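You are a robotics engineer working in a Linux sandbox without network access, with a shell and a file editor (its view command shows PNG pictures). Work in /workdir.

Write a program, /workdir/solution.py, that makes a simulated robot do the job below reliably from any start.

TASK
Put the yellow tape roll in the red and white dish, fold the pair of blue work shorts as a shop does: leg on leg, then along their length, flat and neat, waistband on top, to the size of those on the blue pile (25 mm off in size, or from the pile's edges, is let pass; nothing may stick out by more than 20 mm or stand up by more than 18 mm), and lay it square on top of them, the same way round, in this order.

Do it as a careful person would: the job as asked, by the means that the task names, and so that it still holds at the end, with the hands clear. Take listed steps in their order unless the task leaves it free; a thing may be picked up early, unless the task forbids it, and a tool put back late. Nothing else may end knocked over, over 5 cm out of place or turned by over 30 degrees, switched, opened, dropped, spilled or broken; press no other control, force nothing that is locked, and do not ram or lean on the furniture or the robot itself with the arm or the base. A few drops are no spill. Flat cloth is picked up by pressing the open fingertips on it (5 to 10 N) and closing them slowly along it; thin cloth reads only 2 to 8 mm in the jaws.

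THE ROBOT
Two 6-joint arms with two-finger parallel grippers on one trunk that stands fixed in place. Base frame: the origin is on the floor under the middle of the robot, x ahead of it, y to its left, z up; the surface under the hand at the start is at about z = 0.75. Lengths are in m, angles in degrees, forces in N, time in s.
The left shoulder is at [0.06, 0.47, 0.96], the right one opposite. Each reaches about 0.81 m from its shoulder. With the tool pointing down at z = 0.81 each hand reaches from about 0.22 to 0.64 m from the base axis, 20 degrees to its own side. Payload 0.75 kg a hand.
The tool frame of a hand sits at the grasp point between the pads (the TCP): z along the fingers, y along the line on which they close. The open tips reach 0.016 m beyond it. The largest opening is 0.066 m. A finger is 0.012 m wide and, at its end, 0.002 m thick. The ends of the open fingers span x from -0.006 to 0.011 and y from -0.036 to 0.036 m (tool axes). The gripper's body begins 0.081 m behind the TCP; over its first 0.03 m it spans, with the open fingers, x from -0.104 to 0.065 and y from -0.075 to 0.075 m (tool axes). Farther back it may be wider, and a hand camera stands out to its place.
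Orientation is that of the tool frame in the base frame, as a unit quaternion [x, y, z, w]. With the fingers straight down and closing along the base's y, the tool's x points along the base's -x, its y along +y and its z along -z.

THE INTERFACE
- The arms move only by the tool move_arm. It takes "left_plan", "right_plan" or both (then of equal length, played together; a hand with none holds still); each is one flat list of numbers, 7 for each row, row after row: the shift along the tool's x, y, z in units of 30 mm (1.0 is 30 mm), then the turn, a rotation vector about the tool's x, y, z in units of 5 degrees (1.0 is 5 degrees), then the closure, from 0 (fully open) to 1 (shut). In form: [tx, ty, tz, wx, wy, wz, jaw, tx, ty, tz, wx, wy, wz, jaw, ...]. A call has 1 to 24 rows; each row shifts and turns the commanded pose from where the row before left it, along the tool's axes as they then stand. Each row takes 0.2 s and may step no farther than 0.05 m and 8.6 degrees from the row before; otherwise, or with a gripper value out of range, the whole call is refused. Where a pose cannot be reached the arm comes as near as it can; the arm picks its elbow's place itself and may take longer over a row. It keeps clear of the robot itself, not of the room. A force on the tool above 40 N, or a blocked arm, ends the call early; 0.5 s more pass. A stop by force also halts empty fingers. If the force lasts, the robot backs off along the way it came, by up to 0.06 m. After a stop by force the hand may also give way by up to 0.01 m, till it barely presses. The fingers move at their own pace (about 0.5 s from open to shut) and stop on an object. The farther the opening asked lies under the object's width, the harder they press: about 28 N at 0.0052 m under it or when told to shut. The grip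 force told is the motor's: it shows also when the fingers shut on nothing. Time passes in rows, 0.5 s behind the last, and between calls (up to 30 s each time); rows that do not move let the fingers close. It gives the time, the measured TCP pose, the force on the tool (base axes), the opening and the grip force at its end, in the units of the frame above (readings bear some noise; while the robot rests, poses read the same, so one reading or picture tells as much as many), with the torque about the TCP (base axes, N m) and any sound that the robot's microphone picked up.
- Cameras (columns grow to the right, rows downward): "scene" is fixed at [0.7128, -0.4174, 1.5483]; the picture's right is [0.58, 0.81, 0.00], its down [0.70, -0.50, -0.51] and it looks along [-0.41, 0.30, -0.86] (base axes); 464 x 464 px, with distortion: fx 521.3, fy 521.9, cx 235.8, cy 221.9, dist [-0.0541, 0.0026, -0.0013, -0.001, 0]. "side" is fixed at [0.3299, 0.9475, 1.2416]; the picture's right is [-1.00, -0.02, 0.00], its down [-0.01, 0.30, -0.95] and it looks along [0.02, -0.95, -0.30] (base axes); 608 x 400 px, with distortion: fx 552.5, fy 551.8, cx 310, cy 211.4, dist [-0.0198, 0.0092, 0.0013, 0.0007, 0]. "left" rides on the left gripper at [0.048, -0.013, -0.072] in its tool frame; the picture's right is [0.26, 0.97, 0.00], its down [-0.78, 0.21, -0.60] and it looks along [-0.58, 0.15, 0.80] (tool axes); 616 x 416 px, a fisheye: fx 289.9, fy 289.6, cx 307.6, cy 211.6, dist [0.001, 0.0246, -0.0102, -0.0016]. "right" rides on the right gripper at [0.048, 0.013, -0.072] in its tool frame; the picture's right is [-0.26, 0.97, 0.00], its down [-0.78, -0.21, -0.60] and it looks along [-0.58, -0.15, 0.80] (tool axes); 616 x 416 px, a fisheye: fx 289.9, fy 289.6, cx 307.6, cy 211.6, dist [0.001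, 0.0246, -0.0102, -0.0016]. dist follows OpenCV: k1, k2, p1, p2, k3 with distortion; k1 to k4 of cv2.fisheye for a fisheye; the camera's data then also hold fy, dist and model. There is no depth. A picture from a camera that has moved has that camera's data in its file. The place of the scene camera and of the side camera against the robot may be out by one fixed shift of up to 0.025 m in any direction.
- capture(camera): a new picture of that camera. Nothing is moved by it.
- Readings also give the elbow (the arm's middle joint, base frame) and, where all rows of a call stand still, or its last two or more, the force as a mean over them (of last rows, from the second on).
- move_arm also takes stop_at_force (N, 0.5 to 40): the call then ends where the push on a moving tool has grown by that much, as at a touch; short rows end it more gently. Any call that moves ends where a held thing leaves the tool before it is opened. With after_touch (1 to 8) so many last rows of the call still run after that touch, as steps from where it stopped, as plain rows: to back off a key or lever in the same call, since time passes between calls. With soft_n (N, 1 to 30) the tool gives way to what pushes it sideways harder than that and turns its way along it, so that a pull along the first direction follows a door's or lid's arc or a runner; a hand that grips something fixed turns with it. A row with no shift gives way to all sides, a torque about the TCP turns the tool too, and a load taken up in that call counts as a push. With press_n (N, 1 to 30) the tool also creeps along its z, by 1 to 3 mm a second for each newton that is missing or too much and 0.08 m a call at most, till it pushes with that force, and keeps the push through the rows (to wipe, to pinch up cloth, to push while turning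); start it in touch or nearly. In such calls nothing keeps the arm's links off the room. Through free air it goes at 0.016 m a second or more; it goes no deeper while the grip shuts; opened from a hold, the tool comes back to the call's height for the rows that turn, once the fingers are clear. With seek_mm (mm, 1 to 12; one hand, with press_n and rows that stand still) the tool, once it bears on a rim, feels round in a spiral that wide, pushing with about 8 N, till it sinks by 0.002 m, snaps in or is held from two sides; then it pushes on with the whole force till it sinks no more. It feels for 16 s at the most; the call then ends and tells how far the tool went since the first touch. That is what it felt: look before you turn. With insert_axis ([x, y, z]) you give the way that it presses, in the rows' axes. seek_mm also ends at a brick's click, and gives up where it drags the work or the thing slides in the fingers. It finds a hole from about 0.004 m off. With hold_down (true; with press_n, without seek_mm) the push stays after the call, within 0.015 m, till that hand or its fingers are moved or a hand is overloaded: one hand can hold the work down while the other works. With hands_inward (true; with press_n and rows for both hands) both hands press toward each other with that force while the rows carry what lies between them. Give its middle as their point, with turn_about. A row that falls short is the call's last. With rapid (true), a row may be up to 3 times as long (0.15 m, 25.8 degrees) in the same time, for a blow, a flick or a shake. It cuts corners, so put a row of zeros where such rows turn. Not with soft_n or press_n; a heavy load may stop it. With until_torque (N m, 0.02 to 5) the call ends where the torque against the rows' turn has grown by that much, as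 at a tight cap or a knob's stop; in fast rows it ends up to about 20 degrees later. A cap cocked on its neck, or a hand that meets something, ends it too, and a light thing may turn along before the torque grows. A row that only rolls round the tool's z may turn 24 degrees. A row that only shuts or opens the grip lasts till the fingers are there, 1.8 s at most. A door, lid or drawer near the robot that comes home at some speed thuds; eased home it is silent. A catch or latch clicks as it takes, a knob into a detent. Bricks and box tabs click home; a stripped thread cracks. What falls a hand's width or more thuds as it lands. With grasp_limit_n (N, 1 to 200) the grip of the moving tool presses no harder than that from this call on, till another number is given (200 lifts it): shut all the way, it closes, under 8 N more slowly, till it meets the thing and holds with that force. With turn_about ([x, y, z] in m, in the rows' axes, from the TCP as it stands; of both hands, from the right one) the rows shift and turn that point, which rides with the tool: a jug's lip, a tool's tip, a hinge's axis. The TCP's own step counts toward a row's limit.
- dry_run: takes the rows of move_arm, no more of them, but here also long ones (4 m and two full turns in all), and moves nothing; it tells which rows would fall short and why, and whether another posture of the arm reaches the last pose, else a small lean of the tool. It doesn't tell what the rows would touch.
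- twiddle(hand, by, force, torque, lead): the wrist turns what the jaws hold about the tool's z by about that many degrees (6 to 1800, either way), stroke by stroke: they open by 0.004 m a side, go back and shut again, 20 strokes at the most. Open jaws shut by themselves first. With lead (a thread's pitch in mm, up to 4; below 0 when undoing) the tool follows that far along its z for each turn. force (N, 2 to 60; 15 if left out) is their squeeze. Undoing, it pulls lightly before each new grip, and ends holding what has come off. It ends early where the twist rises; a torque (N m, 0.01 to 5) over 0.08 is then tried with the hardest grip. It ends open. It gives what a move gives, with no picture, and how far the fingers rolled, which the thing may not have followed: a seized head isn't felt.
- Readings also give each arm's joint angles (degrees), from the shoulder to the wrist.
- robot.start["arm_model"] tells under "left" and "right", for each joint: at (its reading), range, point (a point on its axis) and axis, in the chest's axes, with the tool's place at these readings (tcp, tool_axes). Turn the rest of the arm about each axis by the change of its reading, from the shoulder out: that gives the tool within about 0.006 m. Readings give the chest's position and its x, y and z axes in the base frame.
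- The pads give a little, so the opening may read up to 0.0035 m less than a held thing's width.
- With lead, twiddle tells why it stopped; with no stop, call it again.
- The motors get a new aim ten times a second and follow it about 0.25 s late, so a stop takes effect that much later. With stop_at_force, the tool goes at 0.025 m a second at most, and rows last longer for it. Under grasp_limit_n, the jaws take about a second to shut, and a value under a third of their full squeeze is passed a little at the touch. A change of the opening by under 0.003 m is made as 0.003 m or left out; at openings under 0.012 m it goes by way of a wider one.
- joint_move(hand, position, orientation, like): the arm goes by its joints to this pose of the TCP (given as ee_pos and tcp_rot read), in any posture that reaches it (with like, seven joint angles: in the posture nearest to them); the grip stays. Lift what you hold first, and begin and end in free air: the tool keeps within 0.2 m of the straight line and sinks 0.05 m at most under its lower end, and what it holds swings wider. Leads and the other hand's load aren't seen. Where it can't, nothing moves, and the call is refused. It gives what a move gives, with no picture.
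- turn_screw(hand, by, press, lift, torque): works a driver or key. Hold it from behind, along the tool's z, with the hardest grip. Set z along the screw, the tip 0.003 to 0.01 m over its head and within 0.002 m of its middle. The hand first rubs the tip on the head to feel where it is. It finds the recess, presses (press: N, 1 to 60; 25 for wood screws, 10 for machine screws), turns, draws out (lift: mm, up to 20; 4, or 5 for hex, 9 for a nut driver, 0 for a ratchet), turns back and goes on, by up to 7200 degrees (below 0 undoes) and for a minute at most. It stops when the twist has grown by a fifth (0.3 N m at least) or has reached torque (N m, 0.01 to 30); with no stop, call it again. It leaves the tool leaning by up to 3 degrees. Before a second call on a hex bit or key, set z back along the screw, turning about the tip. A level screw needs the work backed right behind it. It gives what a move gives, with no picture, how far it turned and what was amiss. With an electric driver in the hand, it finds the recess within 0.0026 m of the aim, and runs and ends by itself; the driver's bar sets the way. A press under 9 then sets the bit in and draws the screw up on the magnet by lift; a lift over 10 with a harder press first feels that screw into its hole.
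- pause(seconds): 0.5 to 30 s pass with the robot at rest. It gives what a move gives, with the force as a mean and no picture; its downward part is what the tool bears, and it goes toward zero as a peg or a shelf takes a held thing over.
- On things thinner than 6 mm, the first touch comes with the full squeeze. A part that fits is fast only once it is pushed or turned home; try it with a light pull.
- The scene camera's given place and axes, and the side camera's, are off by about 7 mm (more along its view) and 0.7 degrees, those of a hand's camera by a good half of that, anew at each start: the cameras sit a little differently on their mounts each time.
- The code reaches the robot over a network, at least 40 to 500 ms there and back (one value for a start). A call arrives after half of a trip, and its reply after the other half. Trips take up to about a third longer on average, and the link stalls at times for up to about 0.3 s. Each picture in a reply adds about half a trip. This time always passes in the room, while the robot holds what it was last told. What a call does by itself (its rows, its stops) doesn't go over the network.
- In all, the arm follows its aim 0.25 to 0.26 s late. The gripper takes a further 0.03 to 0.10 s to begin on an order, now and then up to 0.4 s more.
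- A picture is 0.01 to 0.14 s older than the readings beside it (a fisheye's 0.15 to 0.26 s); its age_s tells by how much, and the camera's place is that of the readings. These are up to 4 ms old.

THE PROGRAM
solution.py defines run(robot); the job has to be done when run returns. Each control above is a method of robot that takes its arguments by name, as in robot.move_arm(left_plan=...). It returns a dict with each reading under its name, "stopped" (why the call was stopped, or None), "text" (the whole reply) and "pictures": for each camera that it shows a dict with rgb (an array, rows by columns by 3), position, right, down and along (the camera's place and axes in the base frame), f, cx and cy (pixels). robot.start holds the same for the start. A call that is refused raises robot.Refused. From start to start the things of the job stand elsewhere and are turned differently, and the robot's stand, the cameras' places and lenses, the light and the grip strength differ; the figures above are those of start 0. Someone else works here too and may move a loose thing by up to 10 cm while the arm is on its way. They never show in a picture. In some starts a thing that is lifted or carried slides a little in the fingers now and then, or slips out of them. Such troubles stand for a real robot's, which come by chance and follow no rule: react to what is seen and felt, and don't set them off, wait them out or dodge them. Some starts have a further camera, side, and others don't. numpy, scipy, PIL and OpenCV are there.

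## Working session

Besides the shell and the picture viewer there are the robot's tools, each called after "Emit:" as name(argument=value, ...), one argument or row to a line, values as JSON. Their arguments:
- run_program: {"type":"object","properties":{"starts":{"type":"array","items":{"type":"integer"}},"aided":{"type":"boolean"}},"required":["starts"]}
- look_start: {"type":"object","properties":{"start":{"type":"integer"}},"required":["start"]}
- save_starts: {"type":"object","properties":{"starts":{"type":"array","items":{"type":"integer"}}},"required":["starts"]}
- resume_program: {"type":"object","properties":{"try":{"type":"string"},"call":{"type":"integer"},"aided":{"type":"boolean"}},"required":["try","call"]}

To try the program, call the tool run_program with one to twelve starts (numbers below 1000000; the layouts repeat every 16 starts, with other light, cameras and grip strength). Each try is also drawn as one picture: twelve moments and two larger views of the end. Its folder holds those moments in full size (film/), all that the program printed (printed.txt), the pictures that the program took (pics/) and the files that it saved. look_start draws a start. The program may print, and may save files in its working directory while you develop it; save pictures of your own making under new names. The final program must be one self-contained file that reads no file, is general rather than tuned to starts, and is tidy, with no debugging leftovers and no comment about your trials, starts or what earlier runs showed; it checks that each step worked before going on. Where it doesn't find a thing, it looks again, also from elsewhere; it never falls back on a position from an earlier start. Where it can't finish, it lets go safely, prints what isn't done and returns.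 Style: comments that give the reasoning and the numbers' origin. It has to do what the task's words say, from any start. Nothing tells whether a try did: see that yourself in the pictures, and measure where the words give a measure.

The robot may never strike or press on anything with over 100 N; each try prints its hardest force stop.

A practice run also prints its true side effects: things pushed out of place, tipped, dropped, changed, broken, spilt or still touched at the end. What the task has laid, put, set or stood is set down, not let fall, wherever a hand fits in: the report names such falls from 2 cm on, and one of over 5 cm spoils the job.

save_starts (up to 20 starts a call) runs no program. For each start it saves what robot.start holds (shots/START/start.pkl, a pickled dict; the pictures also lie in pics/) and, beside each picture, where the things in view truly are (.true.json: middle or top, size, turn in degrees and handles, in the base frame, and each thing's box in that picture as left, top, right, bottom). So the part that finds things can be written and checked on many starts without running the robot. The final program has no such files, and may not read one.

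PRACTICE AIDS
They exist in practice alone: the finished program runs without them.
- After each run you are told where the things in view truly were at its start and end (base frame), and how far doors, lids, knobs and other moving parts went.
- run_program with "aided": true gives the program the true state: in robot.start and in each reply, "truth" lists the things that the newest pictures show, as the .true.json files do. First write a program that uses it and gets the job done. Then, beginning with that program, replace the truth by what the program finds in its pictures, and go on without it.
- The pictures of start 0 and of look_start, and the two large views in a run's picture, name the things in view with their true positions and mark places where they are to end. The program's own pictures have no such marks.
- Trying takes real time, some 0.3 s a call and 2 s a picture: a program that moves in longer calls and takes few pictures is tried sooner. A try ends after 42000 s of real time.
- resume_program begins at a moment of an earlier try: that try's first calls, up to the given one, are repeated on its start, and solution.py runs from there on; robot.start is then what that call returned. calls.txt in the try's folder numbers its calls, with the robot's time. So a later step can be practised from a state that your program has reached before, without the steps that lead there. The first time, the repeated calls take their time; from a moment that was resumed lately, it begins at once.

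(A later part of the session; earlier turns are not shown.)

```bash
cd /workdir; cat src/e_fold.py; cat dev/hook.py; cat dev/g5.py
```

```text
# ---------------------------------------------------------------- leg on leg
# The left leg goes onto the right one, which gives the pile's way round. Cloth stays flat where it
# is pulled and rucks where it is pushed, so the shorts are first drawn round by their left side
# till both hands can reach the right side, where that has to be laid.

CLOTH = TABLE + 0.002
HEM_OPENING = 0.046
HEM_FINGER = np.array([0.016, -0.008])   # the outer finger's place in the hem's corner
HEM_CLOSING = -65                        # and the heading from it to the inner finger
SCOOP_LEAN, SCOOP_TOWARD = 52, -57
SCOOP_DEPTH, SCOOP_RETREAT = 0.024, 0.014
NECK_GOAL = np.array([0.41, 0.32])
SWEEP_RISE = 0.008
FACING = {'left': -90, 'right': 90}      # jaws along the seam, turned so that no wrist meets its stop


def holds_cloth(arms, hands, least=0.0008):
    return all(arms.holds(hand, least) for hand in hands)


def check_grips(arms, hands):
    if not holds_cloth(arms, hands):
        raise Failed('the shorts slipped out of the fingers')


def find_corner(arms, hand, shape, guess, viewpoint):
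    """Measure a corner from close by with the hand that is to take it."""
    for height in (0.0, 0.05, 0.1):
        position, axes = viewpoint(guess)
        arms.move({hand: [reaching(hand, position + height * UP, axes)]}, openings={hand: OPEN})
        views = [arms.look(hand)]
        corner, seen = fit_shape(views, shape, search_shape(views, shape, guess, 0.04, 20), first=0.015)
        if seen > 0.6 * shape.lengths.sum():
            return corner
    raise Failed('a corner of the shorts is not to be seen')


def draw_hem_in(arms, shorts):
    """Slide the left hem toward the middle, into the right hand's reach; say where its corner may be."""
    way = [tips_at(shorts.at(u, v, CLOTH), tool(shorts.angle + yaw))
           for u, v, yaw in ((0.049, 0.242, -90), (0.06, 0.13, -80), (0.095, 0.024, -68))]
    arms.approach({'left': way[0]}, 0.053)
    arms.touch({'left': way[0]}, 4)
    arms.move({'left': way[1:]}, speed=0.12, press_n=4)
    arms.move({'left': [raised(way[-1], 0.1)]})
    return Frame(shorts.to_base((0.006, 0.078)), shorts.angle + 33)


def scoop_pose(corner, inside):
    """The hand leaning sideways, its lower fingertip on the table `inside` of the waist's side."""
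    toward = corner.angle + SCOOP_TOWARD
    return tips_at(corner.at(-0.026, -inside, TABLE), tool(toward + 90, SCOOP_LEAN, toward), OPEN / 2 + 0.001)


def take_waist(arms, corner):
    """Slide one finger under the waist's corner; a pinch would leave a lasting crease in the band.

    Gives the place of the grip in the shorts' frame.
    """
    for attempt in range(3):
        corner = find_corner(arms, 'left', WAIST_CORNER, corner, lambda at: raised(scoop_pose(at, -0.03), 0.09))
        depth = SCOOP_DEPTH + 0.006 * attempt
        start, end = scoop_pose(corner, -0.018), scoop_pose(corner, depth)
        push = dict(insert_axis=(-UP @ start[1]).tolist())
        arms.move({'left': [raised(start, 0.016)]})
        arms.touch({'left': start}, 3 + attempt, **push)
        # Friction on the table holds the soft arm back by some 12 mm.
        arms.move({'left': [scoop_pose(corner, depth + 0.012)]}, speed=0.05, press_n=3 + attempt, **push)
        inside = depth + (corner.to_own(end[0][:2]) - corner.to_own(arms.place('left')[:2]))[1]
        # Closing, the lower finger goes forward too and would ruck the band, so the hand gives way.
        back = xyz(-SCOOP_RETREAT * (attempt == 0) * unit(corner.angle + SCOOP_TOWARD))
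        arms.move({'left': [(arms.place('left') + back, end[1])]}, openings={'left': 0.0}, touching=True)
        arms.clamp(['left'])
        arms.lift(['left'], 0.03)
        if holds_cloth(arms, ['left']):
            return np.array([LENGTH - 0.02, WAIST - inside + 0.004])
        arms.move({'left': [raised(start, 0.03)]}, openings={'left': OPEN})
    raise Failed('the waist would not be picked up')


def hem_pose(corner):
    point = corner.at(*HEM_FINGER + HEM_OPENING / 2 * unit(HEM_CLOSING), CLOTH)
    yaw = corner.angle + HEM_CLOSING + 90
    # It leans only about the line on which the jaws close, so that both fingers bear alike.
    return tips_at(point, reaching('right', point + TIP * UP, tool(yaw), yaw)[1])


def take_hem(arms, corner):
    """Pinch the hem's corner; give the place of the grip in the shorts' frame."""
    for attempt in range(3):
        corner = find_corner(arms, 'right', HEM_CORNER, corner, lambda at: raised(hem_pose(at), 0.1))
        poses = {'right': hem_pose(corner)}
        arms.approach(poses, HEM_OPENING)
        arms.touch(poses, 7 + attempt)
        arms.pinch(poses, 7 + attempt, 2)
        arms.lift(['right'], 0.03)
        if holds_cloth(arms, ['right']):
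            # The leg hangs from where the inner finger came down.
            return (0, HEM) + HEM_FINGER + HEM_OPENING * unit(HEM_CLOSING)
        arms.grip({'right': HEM_OPENING})
    raise Failed('the hem would not be picked up')


def flap_point(shorts, grip, angle, tautness=1.0, base=0.77):
    """Where a grip on the left half is when that stands at an angle from the table."""
    across, height = tautness * grip[1] * unit(angle)
    return shorts.at(grip[0], across, base + height)


def draw_round(arms, shorts, grips):
    """Lift the left half and draw the waist to the left; the right half swings after it. Give its frame."""
    neck = shorts.to_base((LENGTH, 0))
    hem_yaw = heading_of(-arms.pose('right')[1][:, 0])
    arms.move({'right': [reaching('right', xyz(arms.place('right'), 0.86), tool(hem_yaw))]}, speed=0.16)
    ways = {hand: [] for hand in HANDS}
    for share in (0.1, 0.25, 0.5, 0.75, 1.0):
        step = share * (NECK_GOAL - neck)
        # The right half trails from the neck along a line 29 degrees off the middle seam.
        angle = trailing(shorts.angle + 29, step, 0.42) - 29
        moved = Frame(neck + step - LENGTH * unit(angle), angle)
        toward = angle + SCOOP_TOWARD - 18 * share
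        ways['left'].append((flap_point(moved, grips['left'], 32), tool(toward + 90, SCOOP_LEAN + (22 - SCOOP_LEAN) * share, toward)))
        ways['right'].append(reaching('right', flap_point(moved, grips['right'], 60 + 25 * share, 0.95),
                                      tool(hem_yaw + 15 * share)))
    arms.move(ways, speed=0.16)
    check_grips(arms, HANDS)
    # The slack in the lifted half leaves the other one 10 mm and 2 degrees short of that. The right
    # arm may hide most of its outline, but any piece of it that shows improves on this reckoning.
    reckoned = Frame(moved.to_base((-0.008, 0.006)), moved.angle - 2)
    return fit_shape([arms.look('scene')], LOWER_HALF, reckoned, slack=(0.015, 2.5))[0]


def lay_flap(arms, shorts, grips):
    """Take the left half over the middle seam, a little slack, and lay it on the right one."""
    ways = {hand: [] for hand in HANDS}
    for angle, tautness, base in ((95, 0.9, 0.77), (130, 0.88, 0.77), (160, 0.93, 0.77), (180, 1.01, 0.79)):
        left, right = (flap_point(shorts, grips[hand], angle, tautness, base) for hand in HANDS)
        # The waist's edge has to end up pointing outward, so that hand leans back as far as it can.
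        leans = [tool(shorts.angle, lean, shorts.angle + 90) for lean in range(min(25, angle - 90), -1, -1)]
        upright = reaching('left', left, tool(shorts.angle))[1]
        ways['left'].append((left, next((axes for axes in leans if in_reach('left', left, axes)), upright)))
        ways['right'].append(reaching('right', right, tool(shorts.angle - (90 + HEM_CLOSING) * (angle / 90 - 1))))
    arms.move(ways, speed=0.16)
    check_grips(arms, HANDS)
    arms.settle({hand: ways[hand][-1] for hand in HANDS}, 0.007)
    arms.grip({'left': 0.026, 'right': HEM_OPENING})
    clear = left + xyz(0.045 * unit(shorts.angle - 90), 0.004)
    arms.move({'left': [reaching('left', clear + height * UP, tool(shorts.angle)) for height in (0, 0.07)],
               'right': [raised(ways['right'][-1], height) for height in (0.03, 0.07)]}, speed=0.15)


def stroke_outward(arms, shorts, stations):
    """Brush outward just over the cloth; that unrolls an edge which stayed turned up, and drags nothing."""
    def pose(hand, inside, height):
        u = stations[hand]
        return reaching(hand, shorts.at(u, inside - np.interp(u, *SIDE.T), height), tool(shorts.angle + FACING[hand]))

    starts = {hand: pose(hand, 0.15, CLOTH + TIP + 0.003) for hand in stations}
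    arms.approach(starts, 0.04)
    arms.touch(starts, 2)
    heights = {hand: arms.place(hand)[2] + SWEEP_RISE for hand in stations}
    for inside in (0.15, 0.115, 0.075, 0.035, -0.005):
        arms.move({hand: [pose(hand, inside, heights[hand])] for hand in stations}, speed=0.12)
    arms.move({hand: [pose(hand, 0.015, heights[hand] + 0.06)] for hand in stations})


def find_strip(arms, guess):
    for height in (1.05, 1.12):
        arms.move({hand: [reaching(hand, guess.at(u, v, height), tool(guess.angle + FACING[hand]))]
                   for hand, u, v in (('left', 0.36, -0.03), ('right', 0.04, -0.26))}, openings=dict.fromkeys(HANDS, OPEN))
        views = [arms.look(camera) for camera in HANDS + ('scene',)]
        strip, seen = fit_shape(views, STRIP, search_shape(views, STRIP, guess, 0.06, 10))
        if seen > 0.7:
            return strip
    raise Failed('the legs do not lie on each other')


def fold_leg_on_leg(arms, shorts):
    hem_corner = draw_hem_in(arms, shorts)
    # The slide draws the waist's corner some 20 mm toward the hem.
    grips = {'left': take_waist(arms, Frame(shorts.to_base((LENGTH - 0.02, WAIST)), shorts.angle + 5)),
             'right': take_hem(arms, hem_corner)}
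    shorts = draw_round(arms, shorts, grips)
    lay_flap(arms, shorts, grips)
    stroke_outward(arms, shorts, {'left': 0.31, 'right': 0.05})
    arms.move({'left': [PILE_VIEW]}, openings={'left': OPEN})   # out of the other hand's way
    stroke_outward(arms, shorts, {'right': 0.17})
    return shorts


# ---------------------------------------------------------------- along their length
# Both hands pinch the line of the fold and lift it till both ends hang. Laid down backward, the
# legs go under and the waistband lies on top.

# The grips' u and v. A fold at u = 0.202 leaves the waist half as long as the pile. Its bend takes up
# 3 mm more, and the end that is let go first rolls on by another 9 mm.
FOLD_GRIPS = {'left': (0.205, -0.04), 'right': (0.214, -0.25)}
FOUR_SHEETS = 0.0055              # doubled in the jaws they read 6 mm or more, two of them under 5
LAID = Frame((0.46, 0.31), -48)   # as near to the pile as the right hand can lay it
LAY_DOWN = ((0.27, 1.04), (0.22, 0.99), (0.15, 0.94), (0.025, 0.815), (0.0, 0.795))   # u and z of the grips


def fold_axes(hand, angle):
    """The jaws across the fold. The hands face each other and lean apart, which leaves 40 mm between them."""
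    return tool(angle + FACING[hand], 12)


def fold_poses(frame, u, height):
    return {hand: reaching(hand, frame.at(u, v, height), fold_axes(hand, frame.angle)) for hand, (_, v) in FOLD_GRIPS.items()}


def press_on_fold(arms, poses, force):
    """Bear on the strip with open fingers, and level the first of these hands if it needs that.

    A finger that bears alone on the legs' side gathers the cloth badly, most of all by the crotch,
    where their edges lie loose. That shows as some 0.3 N m about the tool's x, and a turn of
    2 degrees lowers the other finger by 2 mm.
    """
    hand, (position, axes) = next(iter(poses.items()))
    sense = -np.sign(FACING[hand])
    arms.approach(poses, OPEN)
    free = arms.torque(hand)[0]
    arms.touch(poses, force)
    for turn in (2, 3.5):
        if sense * (arms.torque(hand)[0] - free) < 0.15:
            return
        arms.touch({hand: (position, axes @ rotation(np.radians([sense * turn, 0, 0])))}, force)


def pinch_fold(arms, strip):
    points = {hand: strip.at(*grip, CLOTH + 0.003) for hand, grip in FOLD_GRIPS.items()}
    # A pressing hand creeps away from its shoulder by about 6 mm.
    poses = {hand: tips_at(point + xyz(0.006 * unit(heading_of(SHOULDER[hand] - point))), fold_axes(hand, strip.angle))
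             for hand, point in points.items()}
    for force in (8, 10, 12):
        press_on_fold(arms, poses, force)
        arms.pinch(poses, force, 3)
        arms.lift(poses, 0.03)
        poses = {hand: pose for hand, pose in poses.items() if not holds_cloth(arms, [hand], FOUR_SHEETS)}
        if not poses:
            return
        if force < 12:   # spread the top sheet again, or the next pinch would gather it twice over
            arms.touch(poses, force)
            arms.grip(dict.fromkeys(poses, OPEN), 3, press_n=force)
    check_grips(arms, HANDS)


def check_fold(arms):
    """The waistband has to lie flat on top; give the frame of that top half."""
    for spot in ((0.42, -0.10, 1.05), (0.34, -0.16, 1.1)):
        arms.move({'right': [reaching('right', spot, tool(90))]}, openings={'right': OPEN})
        views = [arms.look('right'), arms.look('scene')]
        top, seen = fit_shape(views, BAND_CORNER, search_shape(views, BAND_CORNER, LAID, 0.06, 15))
        if seen > 0.13:
            return top
    raise Failed('the second fold did not come to lie flat')


def fold_along_length(arms, strip):
    """Ends with the left hand still holding the corner where the two folds meet; gives the top half's frame."""
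    pinch_fold(arms, strip)
    top = LAY_DOWN[0][1]
    lifted, hung = strip.to_base((0.29, 0)), LAID.to_base((LAY_DOWN[0][0], 0))
    arms.move({hand: [pose] for hand, pose in fold_poses(strip, 0.245, 0.92).items()}, speed=0.18)
    stages = [fold_poses(Frame(lifted + share * (hung - lifted), strip.angle + share * (LAID.angle - strip.angle)), 0, top)
              for share in np.linspace(0, 1, 5)]
    arms.move({hand: [stage[hand] for stage in stages] for hand in HANDS}, speed=0.18)
    stages = [fold_poses(LAID, u, height) for u, height in LAY_DOWN[1:]]
    arms.move({hand: [stage[hand] for stage in stages] for hand in HANDS}, speed=0.16)
    check_grips(arms, HANDS)
    arms.grip({'right': 0.033})
    arms.move({'right': [fold_poses(LAID, u, height)['right'] for u, height in ((-0.01, 0.835), (0.03, 0.93))]})
    return check_fold(arms)


# ================================================================ practice only
import pickle as _pickle, inspect as _inspect, time as _time, traceback as _tb
np.set_printoptions(precision=3, suppress=True, linewidth=200)
_LOG = []; _T = {}; _T0 = _time.time(); _ARMS = []
def dbg(*a):
    with open('dbg.txt', 'a') as f: print(*a, file=f)
_LOW = ('send', 'move', 'settle', 'grip', 'shut', 'press', 'look', 'move_arm', 'capture', 'pause', '_where', 'wrapped', '<listcomp>', '<dictcomp>', '<genexpr>', 'snap')
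def _where():
    f = _inspect.currentframe(); names = []
    while f is not None and f.f_code.co_name in _LOW: names.append(f.f_code.co_name); f = f.f_back
    return '%s:%d' % (f.f_code.co_name, f.f_lineno), names[-1]
class _Proxy:
    def __init__(s, robot): s.r = robot; s.start = robot.start; s.Refused = robot.Refused; s.last = robot.start; s.n = 0; s.tag = None; s.note(robot.start)
    def note(s, r):
        for o in r.get('truth', []):
            if o['name'].startswith('folded') and o['centre'][2] < 0.766: continue
            _T[o['name']] = o
    def move_arm(s, **kw):
        r = s.last = s.r.move_arm(**kw); s.n += 1; w, how = _where()
        opts = {k: v for k, v in kw.items() if not k.endswith('_plan')}
        _LOG.append(('move ' + w, {k: v for k, v in r.items() if k != 'text'}, opts))
        for h in HANDS:
            if h + '_plan' in kw:
                p = np.array(r[h + '_ee_pos']); d = np.round((p - _ARMS[-1].aim[h][0]) * 1000).astype(int) if _ARMS else ''
                dbg('%3d t=%.1f(%d) %s %s %s n=%d p=%s d=%s F=%s w=%.4f g=%.0f %s %s' % (s.n, r['t'], _time.time() - _T0, w, how, h[0].upper(), len(kw[h + '_plan']) // 7, p, d, np.round(r[h + '_contact_force']).astype(int), r[h + '_gripper_width'], r[h + '_grip_force'], ' '.join('%s=%s' % (k, np.round(v, 2)) for k, v in opts.items()), ('STOP ' + str(r['stopped'])[:70]) if r['stopped'] else ' '.join('SHORT %s %s' % (k[:5], v) for k, v in r.items() if 'out of reach' in k)))
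        return r
    def pause(s, **kw): s.n += 1; s.last = s.r.pause(**kw); return s.last
    def capture(s, camera):
        r = s.r.capture(camera=camera); s.n += 1; s.note(r); tag = s.tag or _where()[0]
        r = dict(r, state={k: v for k, v in s.last.items() if k not in ('pictures', 'text')})
        if _ARMS: r['twist'] = _ARMS[-1].twist(camera, _ARMS[-1].place(camera)) if camera in HANDS else _ARMS[-1].scene_error
        _LOG.append(('cap %s %s' % (camera, tag), r))
        o = [o for o in r.get('truth', []) if o['name'] == 'pair of blue work shorts']
        dbg('%3d cap %s %s' % (s.n, camera, tag), *(('corners', o[0]['own_corners'], 'top', o[0]['top_z'], 'neck', o[0].get('neck'), 'ext', o[0].get('corners')) if o else ()))
        return r
def snap(arms, tag, *cams):
    arms.robot.tag = tag
    for c in cams:
        try: arms.robot.capture(camera=c)
        except arms.robot.Refused: pass
    arms.robot.tag = None
_init = Arms.__init__
def _new_init(self, robot): _init(self, robot); _ARMS.append(self)
Arms.__init__ = _new_init
_fit = fit_shape
def fit_shape(views, shape, guess, *a, **k):
    f, seen = _fit(views, shape, guess, *a, **k)
    name = ([n for n, v in globals().items() if v is shape] + ['?'])[0]
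    dbg('    fit', name, 'guess', guess.origin, '%.1f' % guess.angle, '->', f.origin, '%.1f' % f.angle, 'seen %.2f' % seen, *['%s w=%s dp=%s' % (v.camera, np.round(np.degrees(v.error[:3]), 1), np.round(v.error[3:] * 1000)) for v in views])
    return f, seen
def _finder(fn, name):
    def wrapped(view, *a, **k):
        p = fn(view, *a, **k); t = _T.get(name)
        dbg('    find', name, view.camera, p, '' if p is None or t is None else 'err %s' % np.round((p - t['centre'][:2]) * 1000))
        return p
    return wrapped
find_tape = _finder(find_tape, 'yellow tape roll'); find_dish = _finder(find_dish, 'red and white dish')
_TAPES = [(0.468,-0.373),(0.492,-0.317),(0.426,-0.334),(0.533,-0.314),(0.529,-0.353),(0.545,-0.309),(0.515,-0.305),(0.46,-0.39),(0.447,-0.381),(0.459,-0.309),(0.472,-0.365),(0.499,-0.321),(0.495,-0.333),(0.482,-0.406),(0.553,-0.302),(0.499,-0.348)]
def _layout():
    o = _T.get('yellow tape roll')
    return 0 if o is None else int(np.argmin([np.hypot(o['centre'][0] - x, o['centre'][1] - y) for x, y in _TAPES]))
def _wrap_run(body):
    def run(robot):
        p = _Proxy(robot)
        try: body(p)
        except Exception: dbg(_tb.format_exc()); print(_tb.format_exc()[-300:])
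        finally: _pickle.dump(_LOG, open('log.pkl', 'wb'))
    return run

def _after(name, tag, *cams):
    fn = globals()[name]
    def wrapped(arms, *a, **k):
        r = fn(arms, *a, **k); dbg('==', name, *([r] if isinstance(r, np.ndarray) else [r.origin, r.angle] if isinstance(r, Frame) else [])); snap(arms, tag, *cams); return r
    globals()[name] = wrapped
_after('lay_flap', 'released', 'left')
_after('follow_pile', 'followed')
_after('check_fold', 'folded', 'left')
_after('draw_onto_pile', 'placed', 'right')
_after('pat', 'pat', 'right')
_run = run
def _body(robot):
    try: _run(robot)
    finally: dbg('mounts', {h: np.round(np.array(m) * 1000, 1).tolist() for h, m in _ARMS[-1].mounts.items()})
run = _wrap_run(_body)
```

```bash
cd /workdir; tail -n 48 runs/035_start118/calls.txt | cut -c1-220; ls runs/035_start118 runs/035_start118/pics | head -80; cat tmp/dlat.py; cat tmp/sp.py
```

```text
92 121.5 s move_arm
93 123.3 s move_arm
94 124.9 s move_arm
95 129.6 s move_arm
96 133.0 s move_arm
97 138.6 s move_arm
98 140.3 s move_arm
99 142.5 s move_arm
100 142.7 s capture
101 142.9 s capture
102 146.6 s move_arm
103 151.1 s move_arm
104 151.2 s capture
105 152.8 s move_arm
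106 153.8 s move_arm
107 154.8 s move_arm
108 156.1 s move_arm
109 159.0 s move_arm
110 160.6 s move_arm
111 161.7 s move_arm
112 162.7 s move_arm
113 164.0 s move_arm
114 165.7 s move_arm
115 166.7 s move_arm
116 167.7 s move_arm
117 168.8 s move_arm
118 170.6 s move_arm
119 171.6 s move_arm
120 172.7 s move_arm
121 173.7 s move_arm
122 175.3 s move_arm
123 176.2 s move_arm
124 177.2 s move_arm
125 178.2 s move_arm
126 179.6 s move_arm
127 181.2 s move_arm
128 182.2 s move_arm
129 183.3 s move_arm
130 186.1 s move_arm
131 187.7 s move_arm
132 188.8 s move_arm
133 189.8 s move_arm
134 192.6 s move_arm
135 194.3 s move_arm
136 195.3 s move_arm
137 196.3 s move_arm
138 199.3 s move_arm
139 199.4 s capture
runs/035_start118:
calls.txt
film
film.png
pics
printed.txt
solution.py

runs/035_start118/pics:
000_left.json
000_left.png
000_right.json
000_right.png
000_scene.json
000_scene.png
000_side.json
000_side.png
002_left.json
002_left.png
003_right.json
003_right.png
004_scene.json
004_scene.png
006_right.json
006_right.png
007_right.json
007_right.png
009_right.json
009_right.png
011_right.json
011_right.png
019_right.json
019_right.png
025_right.json
025_right.png
026_right.json
026_right.png
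028_left.json
028_left.png
029_right.json
029_right.png
030_scene.json
030_scene.png
040_left.json
040_left.png
052_right.json
052_right.png
063_scene.json
063_scene.png
096_left.json
096_left.png
098_left.json
098_left.png
099_right.json
099_right.png
100_scene.json
100_scene.png
119_right.json
119_right.png
120_scene.json
120_scene.png
124_left.json
124_left.png
163_left.json
163_left.png
import sys,re; sys.path.insert(0,'dev')
from off import *
mm=lambda a:np.round(np.array(a)*1000).astype(int).tolist()
rows=[]
for run in map(int,sys.argv[1:]):
  for s in starts(run):
    try: L=log(run,s)
    except Exception: continue
    P=[o for o in truths(L,'folded pair of blue work shorts') if o['centre'][2]>0.77]
    D=[e for e in L if e[0].startswith('move draw_onto_pile')]
    if not D: continue
    fr=lambda o:Frame(np.array(o['centre'][:2])+turned([-0.139,0.1585],o['yaw']+90),o['yaw']+90)
    p0=fr(P[0]); moved=np.linalg.norm(np.array(P[-1]['centre'][:2])-P[0]['centre'][:2])
    pts=[(p0.to_own(np.array(e[1]['left_ee_pos'][:2])),e[1]['left_ee_pos'][2]) for e in D]
    b=[q for q,z in pts if z>0.87 and q[0]>0.15][0]; e_=[q for q,z in pts if z<0.86 and q[0]<0.1][0]
    d=(e_-b)/np.linalg.norm(e_-b); c=np.array([0.267,-0.196])-b
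    lat=-(d[0]*c[1]-d[1]*c[0])
    # shorts at the bend
    k=[e for e,(q,z) in zip(D,pts) if z>0.87 and q[0]>0.15][0]
    o=[o for o in k[1].get('truth',[]) if o['name'].startswith('pair')]
    oc=[mm(p0.to_own(np.array(q[:2]))-b) for q in o[0]['own_corners'][:3]+[o[0]['neck']]] if o else ''
    rows.append((lat,'%d/%d lay %2d lat %.0f way %.1f zb %.0f moved %.0f'%(run,s,s%16,lat*1000,heading_of(d),k[1]['left_ee_pos'][2]*1000,moved*1000),oc))
for r in sorted(rows): print(r[1],r[2])
import numpy as np
exec(''.join(open('src/'+f).read() for f in ('a_base.py','b_vision.py','c_arms.py','d_tape.py','e_fold.py','f_pile.py')))
P=[(0.358,0.531,-88),(0.389,0.516,-90),(0.372,0.513,-86),(0.395,0.512,-87),(0.386,0.521,-89),(0.364,0.53,-84),(0.373,0.54,-89),(0.353,0.547,-89),(0.421,0.521,-91),(0.49,0.539,-89),(0.463,0.52,-90),(0.454,0.536,-94),(0.376,0.515,-90),(0.385,0.527,-88),(0.49,0.53,-84),(0.442,0.519,-85)]
for k,(x,y,a) in enumerate(P):
    pile=Frame(np.array([x,y])+turned([-0.139,0.1585],a+90),a+90)
    pl=pile.to_own(np.array([p[0][:2] for p in tow_plan(LAID.to_base(TOW_GRIP),pile,TOW_GRIP,float(__import__("sys").argv[1]))]))
    d=pl[7]-pl[6]; d/=np.linalg.norm(d); c=np.array([0.267,-0.196])-pl[6]
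    e=pl[-1]-pl[6]; e/=np.linalg.norm(e); kn=pl[17]-pl[6]
    print(k,len(pl),'legs %.0f %.0f %.0f'%(heading_of(pl[1]-pl[0]),heading_of(d),heading_of(pl[-1]-pl[-2])),'lat %.0f'%(-1000*(d[0]*c[1]-d[1]*c[0])),'knee %.0f'%(1000*(e[0]*kn[1]-e[1]*kn[0])))
```

```bash
cd /workdir; head -3 runs/035_start118/calls.txt; grep -n capture runs/035_start118/calls.txt | tr '\n' ';'; echo; grep capture runs/035_start125/calls.txt | tr '\n' ';'; echo; grep capture runs/035_start104/calls.txt | tr '\n' ';'; echo; cat runs/035_start118/pics/119_right.json; echo; python3 tmp/dlat.py 27 29 30 31 34 | cut -c1-150
```

```text
1 3.2 s move_arm
2 3.3 s capture
3 3.6 s capture
2:2 3.3 s capture;3:3 3.6 s capture;4:4 4.4 s capture;6:6 5.9 s capture;7:7 6.2 s capture;9:9 8.1 s capture;11:11 9.3 s capture;17:17 16.6 s capture;22:22 22.7 s capture;23:23 22.9 s capture;25:25 25.4 s capture;26:26 25.7 s capture;27:27 26.6 s capture;35:35 39.8 s capture;45:45 51.8 s capture;54:54 70.3 s capture;81:81 107.1 s capture;83:83 109.9 s capture;84:84 110.1 s capture;85:85 110.3 s capture;100:100 142.7 s capture;101:101 142.9 s capture;104:104 151.2 s capture;139:139 199.4 s capture;
2 3.5 s capture;3 3.9 s capture;4 4.9 s capture;6 6.6 s capture;7 7.0 s capture;9 8.8 s capture;11 10.3 s capture;17 17.6 s capture;22 23.8 s capture;23 24.1 s capture;25 26.8 s capture;26 27.1 s capture;27 28.2 s capture;35 42.1 s capture;44 54.2 s capture;53 73.5 s capture;80 114.5 s capture;82 117.5 s capture;83 117.8 s capture;84 118.2 s capture;98 150.1 s capture;99 150.4 s capture;102 158.6 s capture;136 208.5 s capture;
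2 3.5 s capture;3 3.6 s capture;4 4.4 s capture;6 5.7 s capture;7 5.8 s capture;9 7.3 s capture;11 8.4 s capture;17 15.4 s capture;22 21.2 s capture;23 21.3 s capture;25 23.6 s capture;26 23.7 s capture;27 24.6 s capture;35 37.1 s capture;45 48.9 s capture;54 61.8 s capture;80 97.2 s capture;82 99.8 s capture;83 99.9 s capture;84 100.0 s capture;98 124.3 s capture;99 124.4 s capture;102 132.5 s capture;136 177.4 s capture;
{"position": [0.3995, -0.1424, 1.1257], "right": [-0.9618, 0.2681, -0.055], "down": [0.188, 0.7932, 0.5793], "along": [0.199, 0.5468, -0.8132], "f": 289.9, "cx": 307.6, "cy": 211.6, "fy": 289.6, "dist": [0.001, 0.0246, -0.0102, -0.0016], "model": "fisheye", "age_s": 0.205}
27/78 lay 14 lat -25 way 151.0 zb 896 moved 0 [[-191, -146], [-183, -222], [-34, -232], [139, -142]]
27/75 lay 11 lat -10 way 146.6 zb 895 moved 0 [[-166, -161], [-165, -221], [-7, -236], [153, -137]]
27/74 lay 10 lat -8 way 148.3 zb 890 moved 1 [[-166, -182], [-143, -243], [-22, -252], [135, -161]]
34/142 lay 14 lat -5 way 145.6 zb 908 moved 0 [[-203, -167], [-172, -195], [-30, -204], [126, -141]]
34/174 lay 14 lat -3 way 146.4 zb 909 moved 0 [[-158, -148], [-170, -203], [0, -210], [130, -130]]
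34/158 lay 14 lat -2 way 146.4 zb 915 moved 0 [[-193, -184], [-154, -202], [13, -203], [144, -118]]
29/94 lay 14 lat -2 way 147.1 zb 901 moved 0 [[-203, -184], [-168, -215], [-11, -208], [138, -123]]
34/163 lay  3 lat -2 way 146.1 zb 894 moved 0 [[-156, -148], [-152, -227], [-24, -245], [145, -155]]
34/133 lay  5 lat -2 way 147.3 zb 898 moved 0 [[-162, -217], [-135, -249], [20, -230], [167, -104]]
34/132 lay  4 lat 1 way 147.6 zb 896 moved 0 [[-160, -159], [-139, -232], [10, -239], [166, -132]]
34/117 lay  5 lat 1 way 146.8 zb 898 moved 5 [[-147, -165], [-128, -247], [35, -223], [166, -103]]
27/72 lay  8 lat 1 way 145.0 zb 892 moved 1 [[-208, -187], [-170, -226], [-18, -245], [149, -152]]
34/147 lay  3 lat 2 way 146.4 zb 895 moved 1 [[-149, -139], [-161, -225], [-2, -252], [142, -165]]
34/143 lay 15 lat 2 way 146.3 zb 896 moved 1 [[-178, -134], [-164, -223], [-26, -244], [131, -166]]
27/67 lay  3 lat 3 way 145.0 zb 894 moved 1 [[-175, -193], [-164, -222], [-38, -258], [139, -172]]
30/100 lay  4 lat 4 way 146.6 zb 896 moved 0 [[-160, -211], [-124, -248], [35, -234], [168, -115]]
34/128 lay  0 lat 4 way 148.6 zb 888 moved 0 [[-143, -173], [-118, -252], [30, -244], [171, -126]]
34/102 lay  6 lat 5 way 147.1 zb 898 moved 0 [[-143, -230], [-109, -249], [20, -228], [156, -123]]
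31/126 lay 14 lat 6 way 144.9 zb 910 moved 0 [[-203, -150], [-189, -236], [-48, -244], [122, -152]]
31/88 lay  8 lat 7 way 144.9 zb 895 moved 0 [[-199, -188], [-154, -221], [-24, -250], [130, -173]]
31/131 lay  3 lat 7 way 143.4 zb 894 moved 0 [[-200, -157], [-169, -231], [-55, -268], [125, -203]]
34/135 lay  7 lat 7 way 148.9 zb 892 moved 0 [[-147, -216], [-114, -236], [39, -228], [157, -123]]
31/98 lay  2 lat 8 way 146.3 zb 896 moved 0 [[-145, -159], [-137, -235], [-33, -252], [139, -159]]
30/115 lay  3 lat 8 way 145.1 zb 893 moved 1 [[-182, -149], [-178, -222], [-4, -252], [153, -154]]
30/110 lay 14 lat 9 way 144.2 zb 909 moved 3 [[-223, -153], [-166, -208], [-36, -223], [140, -159]]
30/109 lay 13 lat 9 way 146.6 zb 897 moved 0 [[-148, -181], [-137, -228], [3, -245], [149, -152]]
31/113 lay  1 lat 9 way 145.1 zb 896 moved 0 [[-170, -168], [-137, -226], [-22, -236], [135, -158]]
31/127 lay 15 lat 9 way 146.4 zb 896 moved 4 [[-187, -137], [-197, -198], [-18, -246], [134, -165]]
30/111 lay 15 lat 9 way 145.5 zb 897 moved 1 [[-246, -158], [-176, -220], [-36, -242], [141, -154]]
31/101 lay  5 lat 9 way 146.2 zb 895 moved 48 [[-185, -215], [-134, -238], [6, -244], [156, -153]]
30/99 lay  3 lat 10 way 144.8 zb 895 moved 1 [[-176, -182], [-160, -226], [-44, -256], [136, -180]]
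30/108 lay 12 lat 11 way 145.7 zb 895 moved 0 [[-174, -206], [-160, -226], [22, -226], [162, -109]]
29/79 lay 15 lat 11 way 145.1 zb 894 moved 16 [[-211, -167], [-193, -211], [-65, -250], [118, -189]]
27/77 lay 13 lat 11 way 144.8 zb 896 moved 3 [[-187, -194], [-120, -233], [-3, -237], [146, -148]]
30/85 lay  5 lat 11 way 146.3 zb 893 moved 0 [[-165, -206], [-135, -246], [36, -226], [161, -99]]
30/124 lay 12 lat 11 way 146.2 zb 898 moved 0 [[-162, -180], [-142, -227], [11, -236], [157, -134]]
30/95 lay 15 lat 11 way 144.2 zb 898 moved 0 [[-195, -136], [-168, -212], [-25, -236], [134, -159]]
30/96 lay  0 lat 11 way 146.0 zb 894 moved 4 [[-145, -178], [-111, -251], [48, -226], [178, -101]]
27/68 lay  4 lat 12 way 144.5 zb 896 moved 1 [[-153, -165], [-133, -248], [18, -242], [164, -127]]
31/116 lay  4 lat 12 way 147.0 zb 888 moved 0 [[-177, -207], [-126, -240], [15, -245], [161, -140]]
27/69 lay  5 lat 12 way 144.1 zb 896 moved 0 [[-166, -163], [-139, -245], [21, -236], [160, -128]]
31/112 lay  0 lat 13 way 146.5 zb 894 moved 0 [[-150, -174], [-127, -242], [22, -244], [168, -135]]
31/119 lay  7 lat 13 way 147.1 zb 891 moved 0 [[-135, -221], [-100, -244], [7, -239], [154, -136]]
31/86 lay  6 lat 14 way 146.7 zb 892 moved 1 [[-164, -226], [-120, -255], [8, -236], [142, -135]]
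30/103 lay  7 lat 15 way 147.3 zb 892 moved 0 [[-149, -176], [-128, -245], [21, -245], [170, -130]]
27/76 lay 12 lat 15 way 143.7 zb 894 moved 0 [[-172, -195], [-148, -236], [-3, -252], [161, -149]]
29/90 lay 10 lat 17 way 145.2 zb 894 moved 0 [[-145, -143], [-156, -229], [-38, -244], [136, -164]]
27/70 lay  6 lat 17 way 143.7 zb 895 moved 0 [[-157, -222], [-140, -239], [6, -229], [152, -124]]
29/83 lay  3 lat 21 way 141.8 zb 895 moved 11 [[-194, -168], [-189, -212], [-21, -254], [144, -166]]
29/91 lay 11 lat 22 way 142.8 zb 895 moved 0 [[-203, -183], [-161, -223], [-9, -240], [151, -143]]
27/71 lay  7 lat 23 way 144.1 zb 896 moved 0 [[-146, -215], [-98, -249], [37, -249], [172, -138]]
29/82 lay  2 lat 26 way 141.6 zb 899 moved 0 [[-192, -178], [-172, -216], [-24, -245], [141, -164]]
31/89 lay  9 lat 29 way 145.9 zb 891 moved 1 [[-142, -154], [-134, -239], [14, -251], [168, -143]]
29/84 lay  4 lat 29 way 142.0 zb 897 moved 4 [[-183, -186], [-162, -220], [19, -241], [159, -138]]
29/97 lay  1 lat 31 way 141.5 zb 896 moved 2 [[-176, -189], [-137, -214], [-37, -238], [126, -174]]
29/93 lay 13 lat 31 way 141.3 zb 896 moved 1 [[-175, -196], [-151, -210], [-4, -236], [134, -164]]
29/92 lay 12 lat 35 way 140.4 zb 898 moved 29 [[-166, -147], [-137, -213], [7, -231], [155, -140]]
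29/87 lay  7 lat 43 way 140.2 zb 894 moved 6 [[-171, -196], [-123, -229], [6, -240], [165, -141]]
29/80 lay  0 lat 43 way 139.3 zb 902 moved 0 [[-177, -184], [-130, -217], [22, -229], [164, -129]]
```

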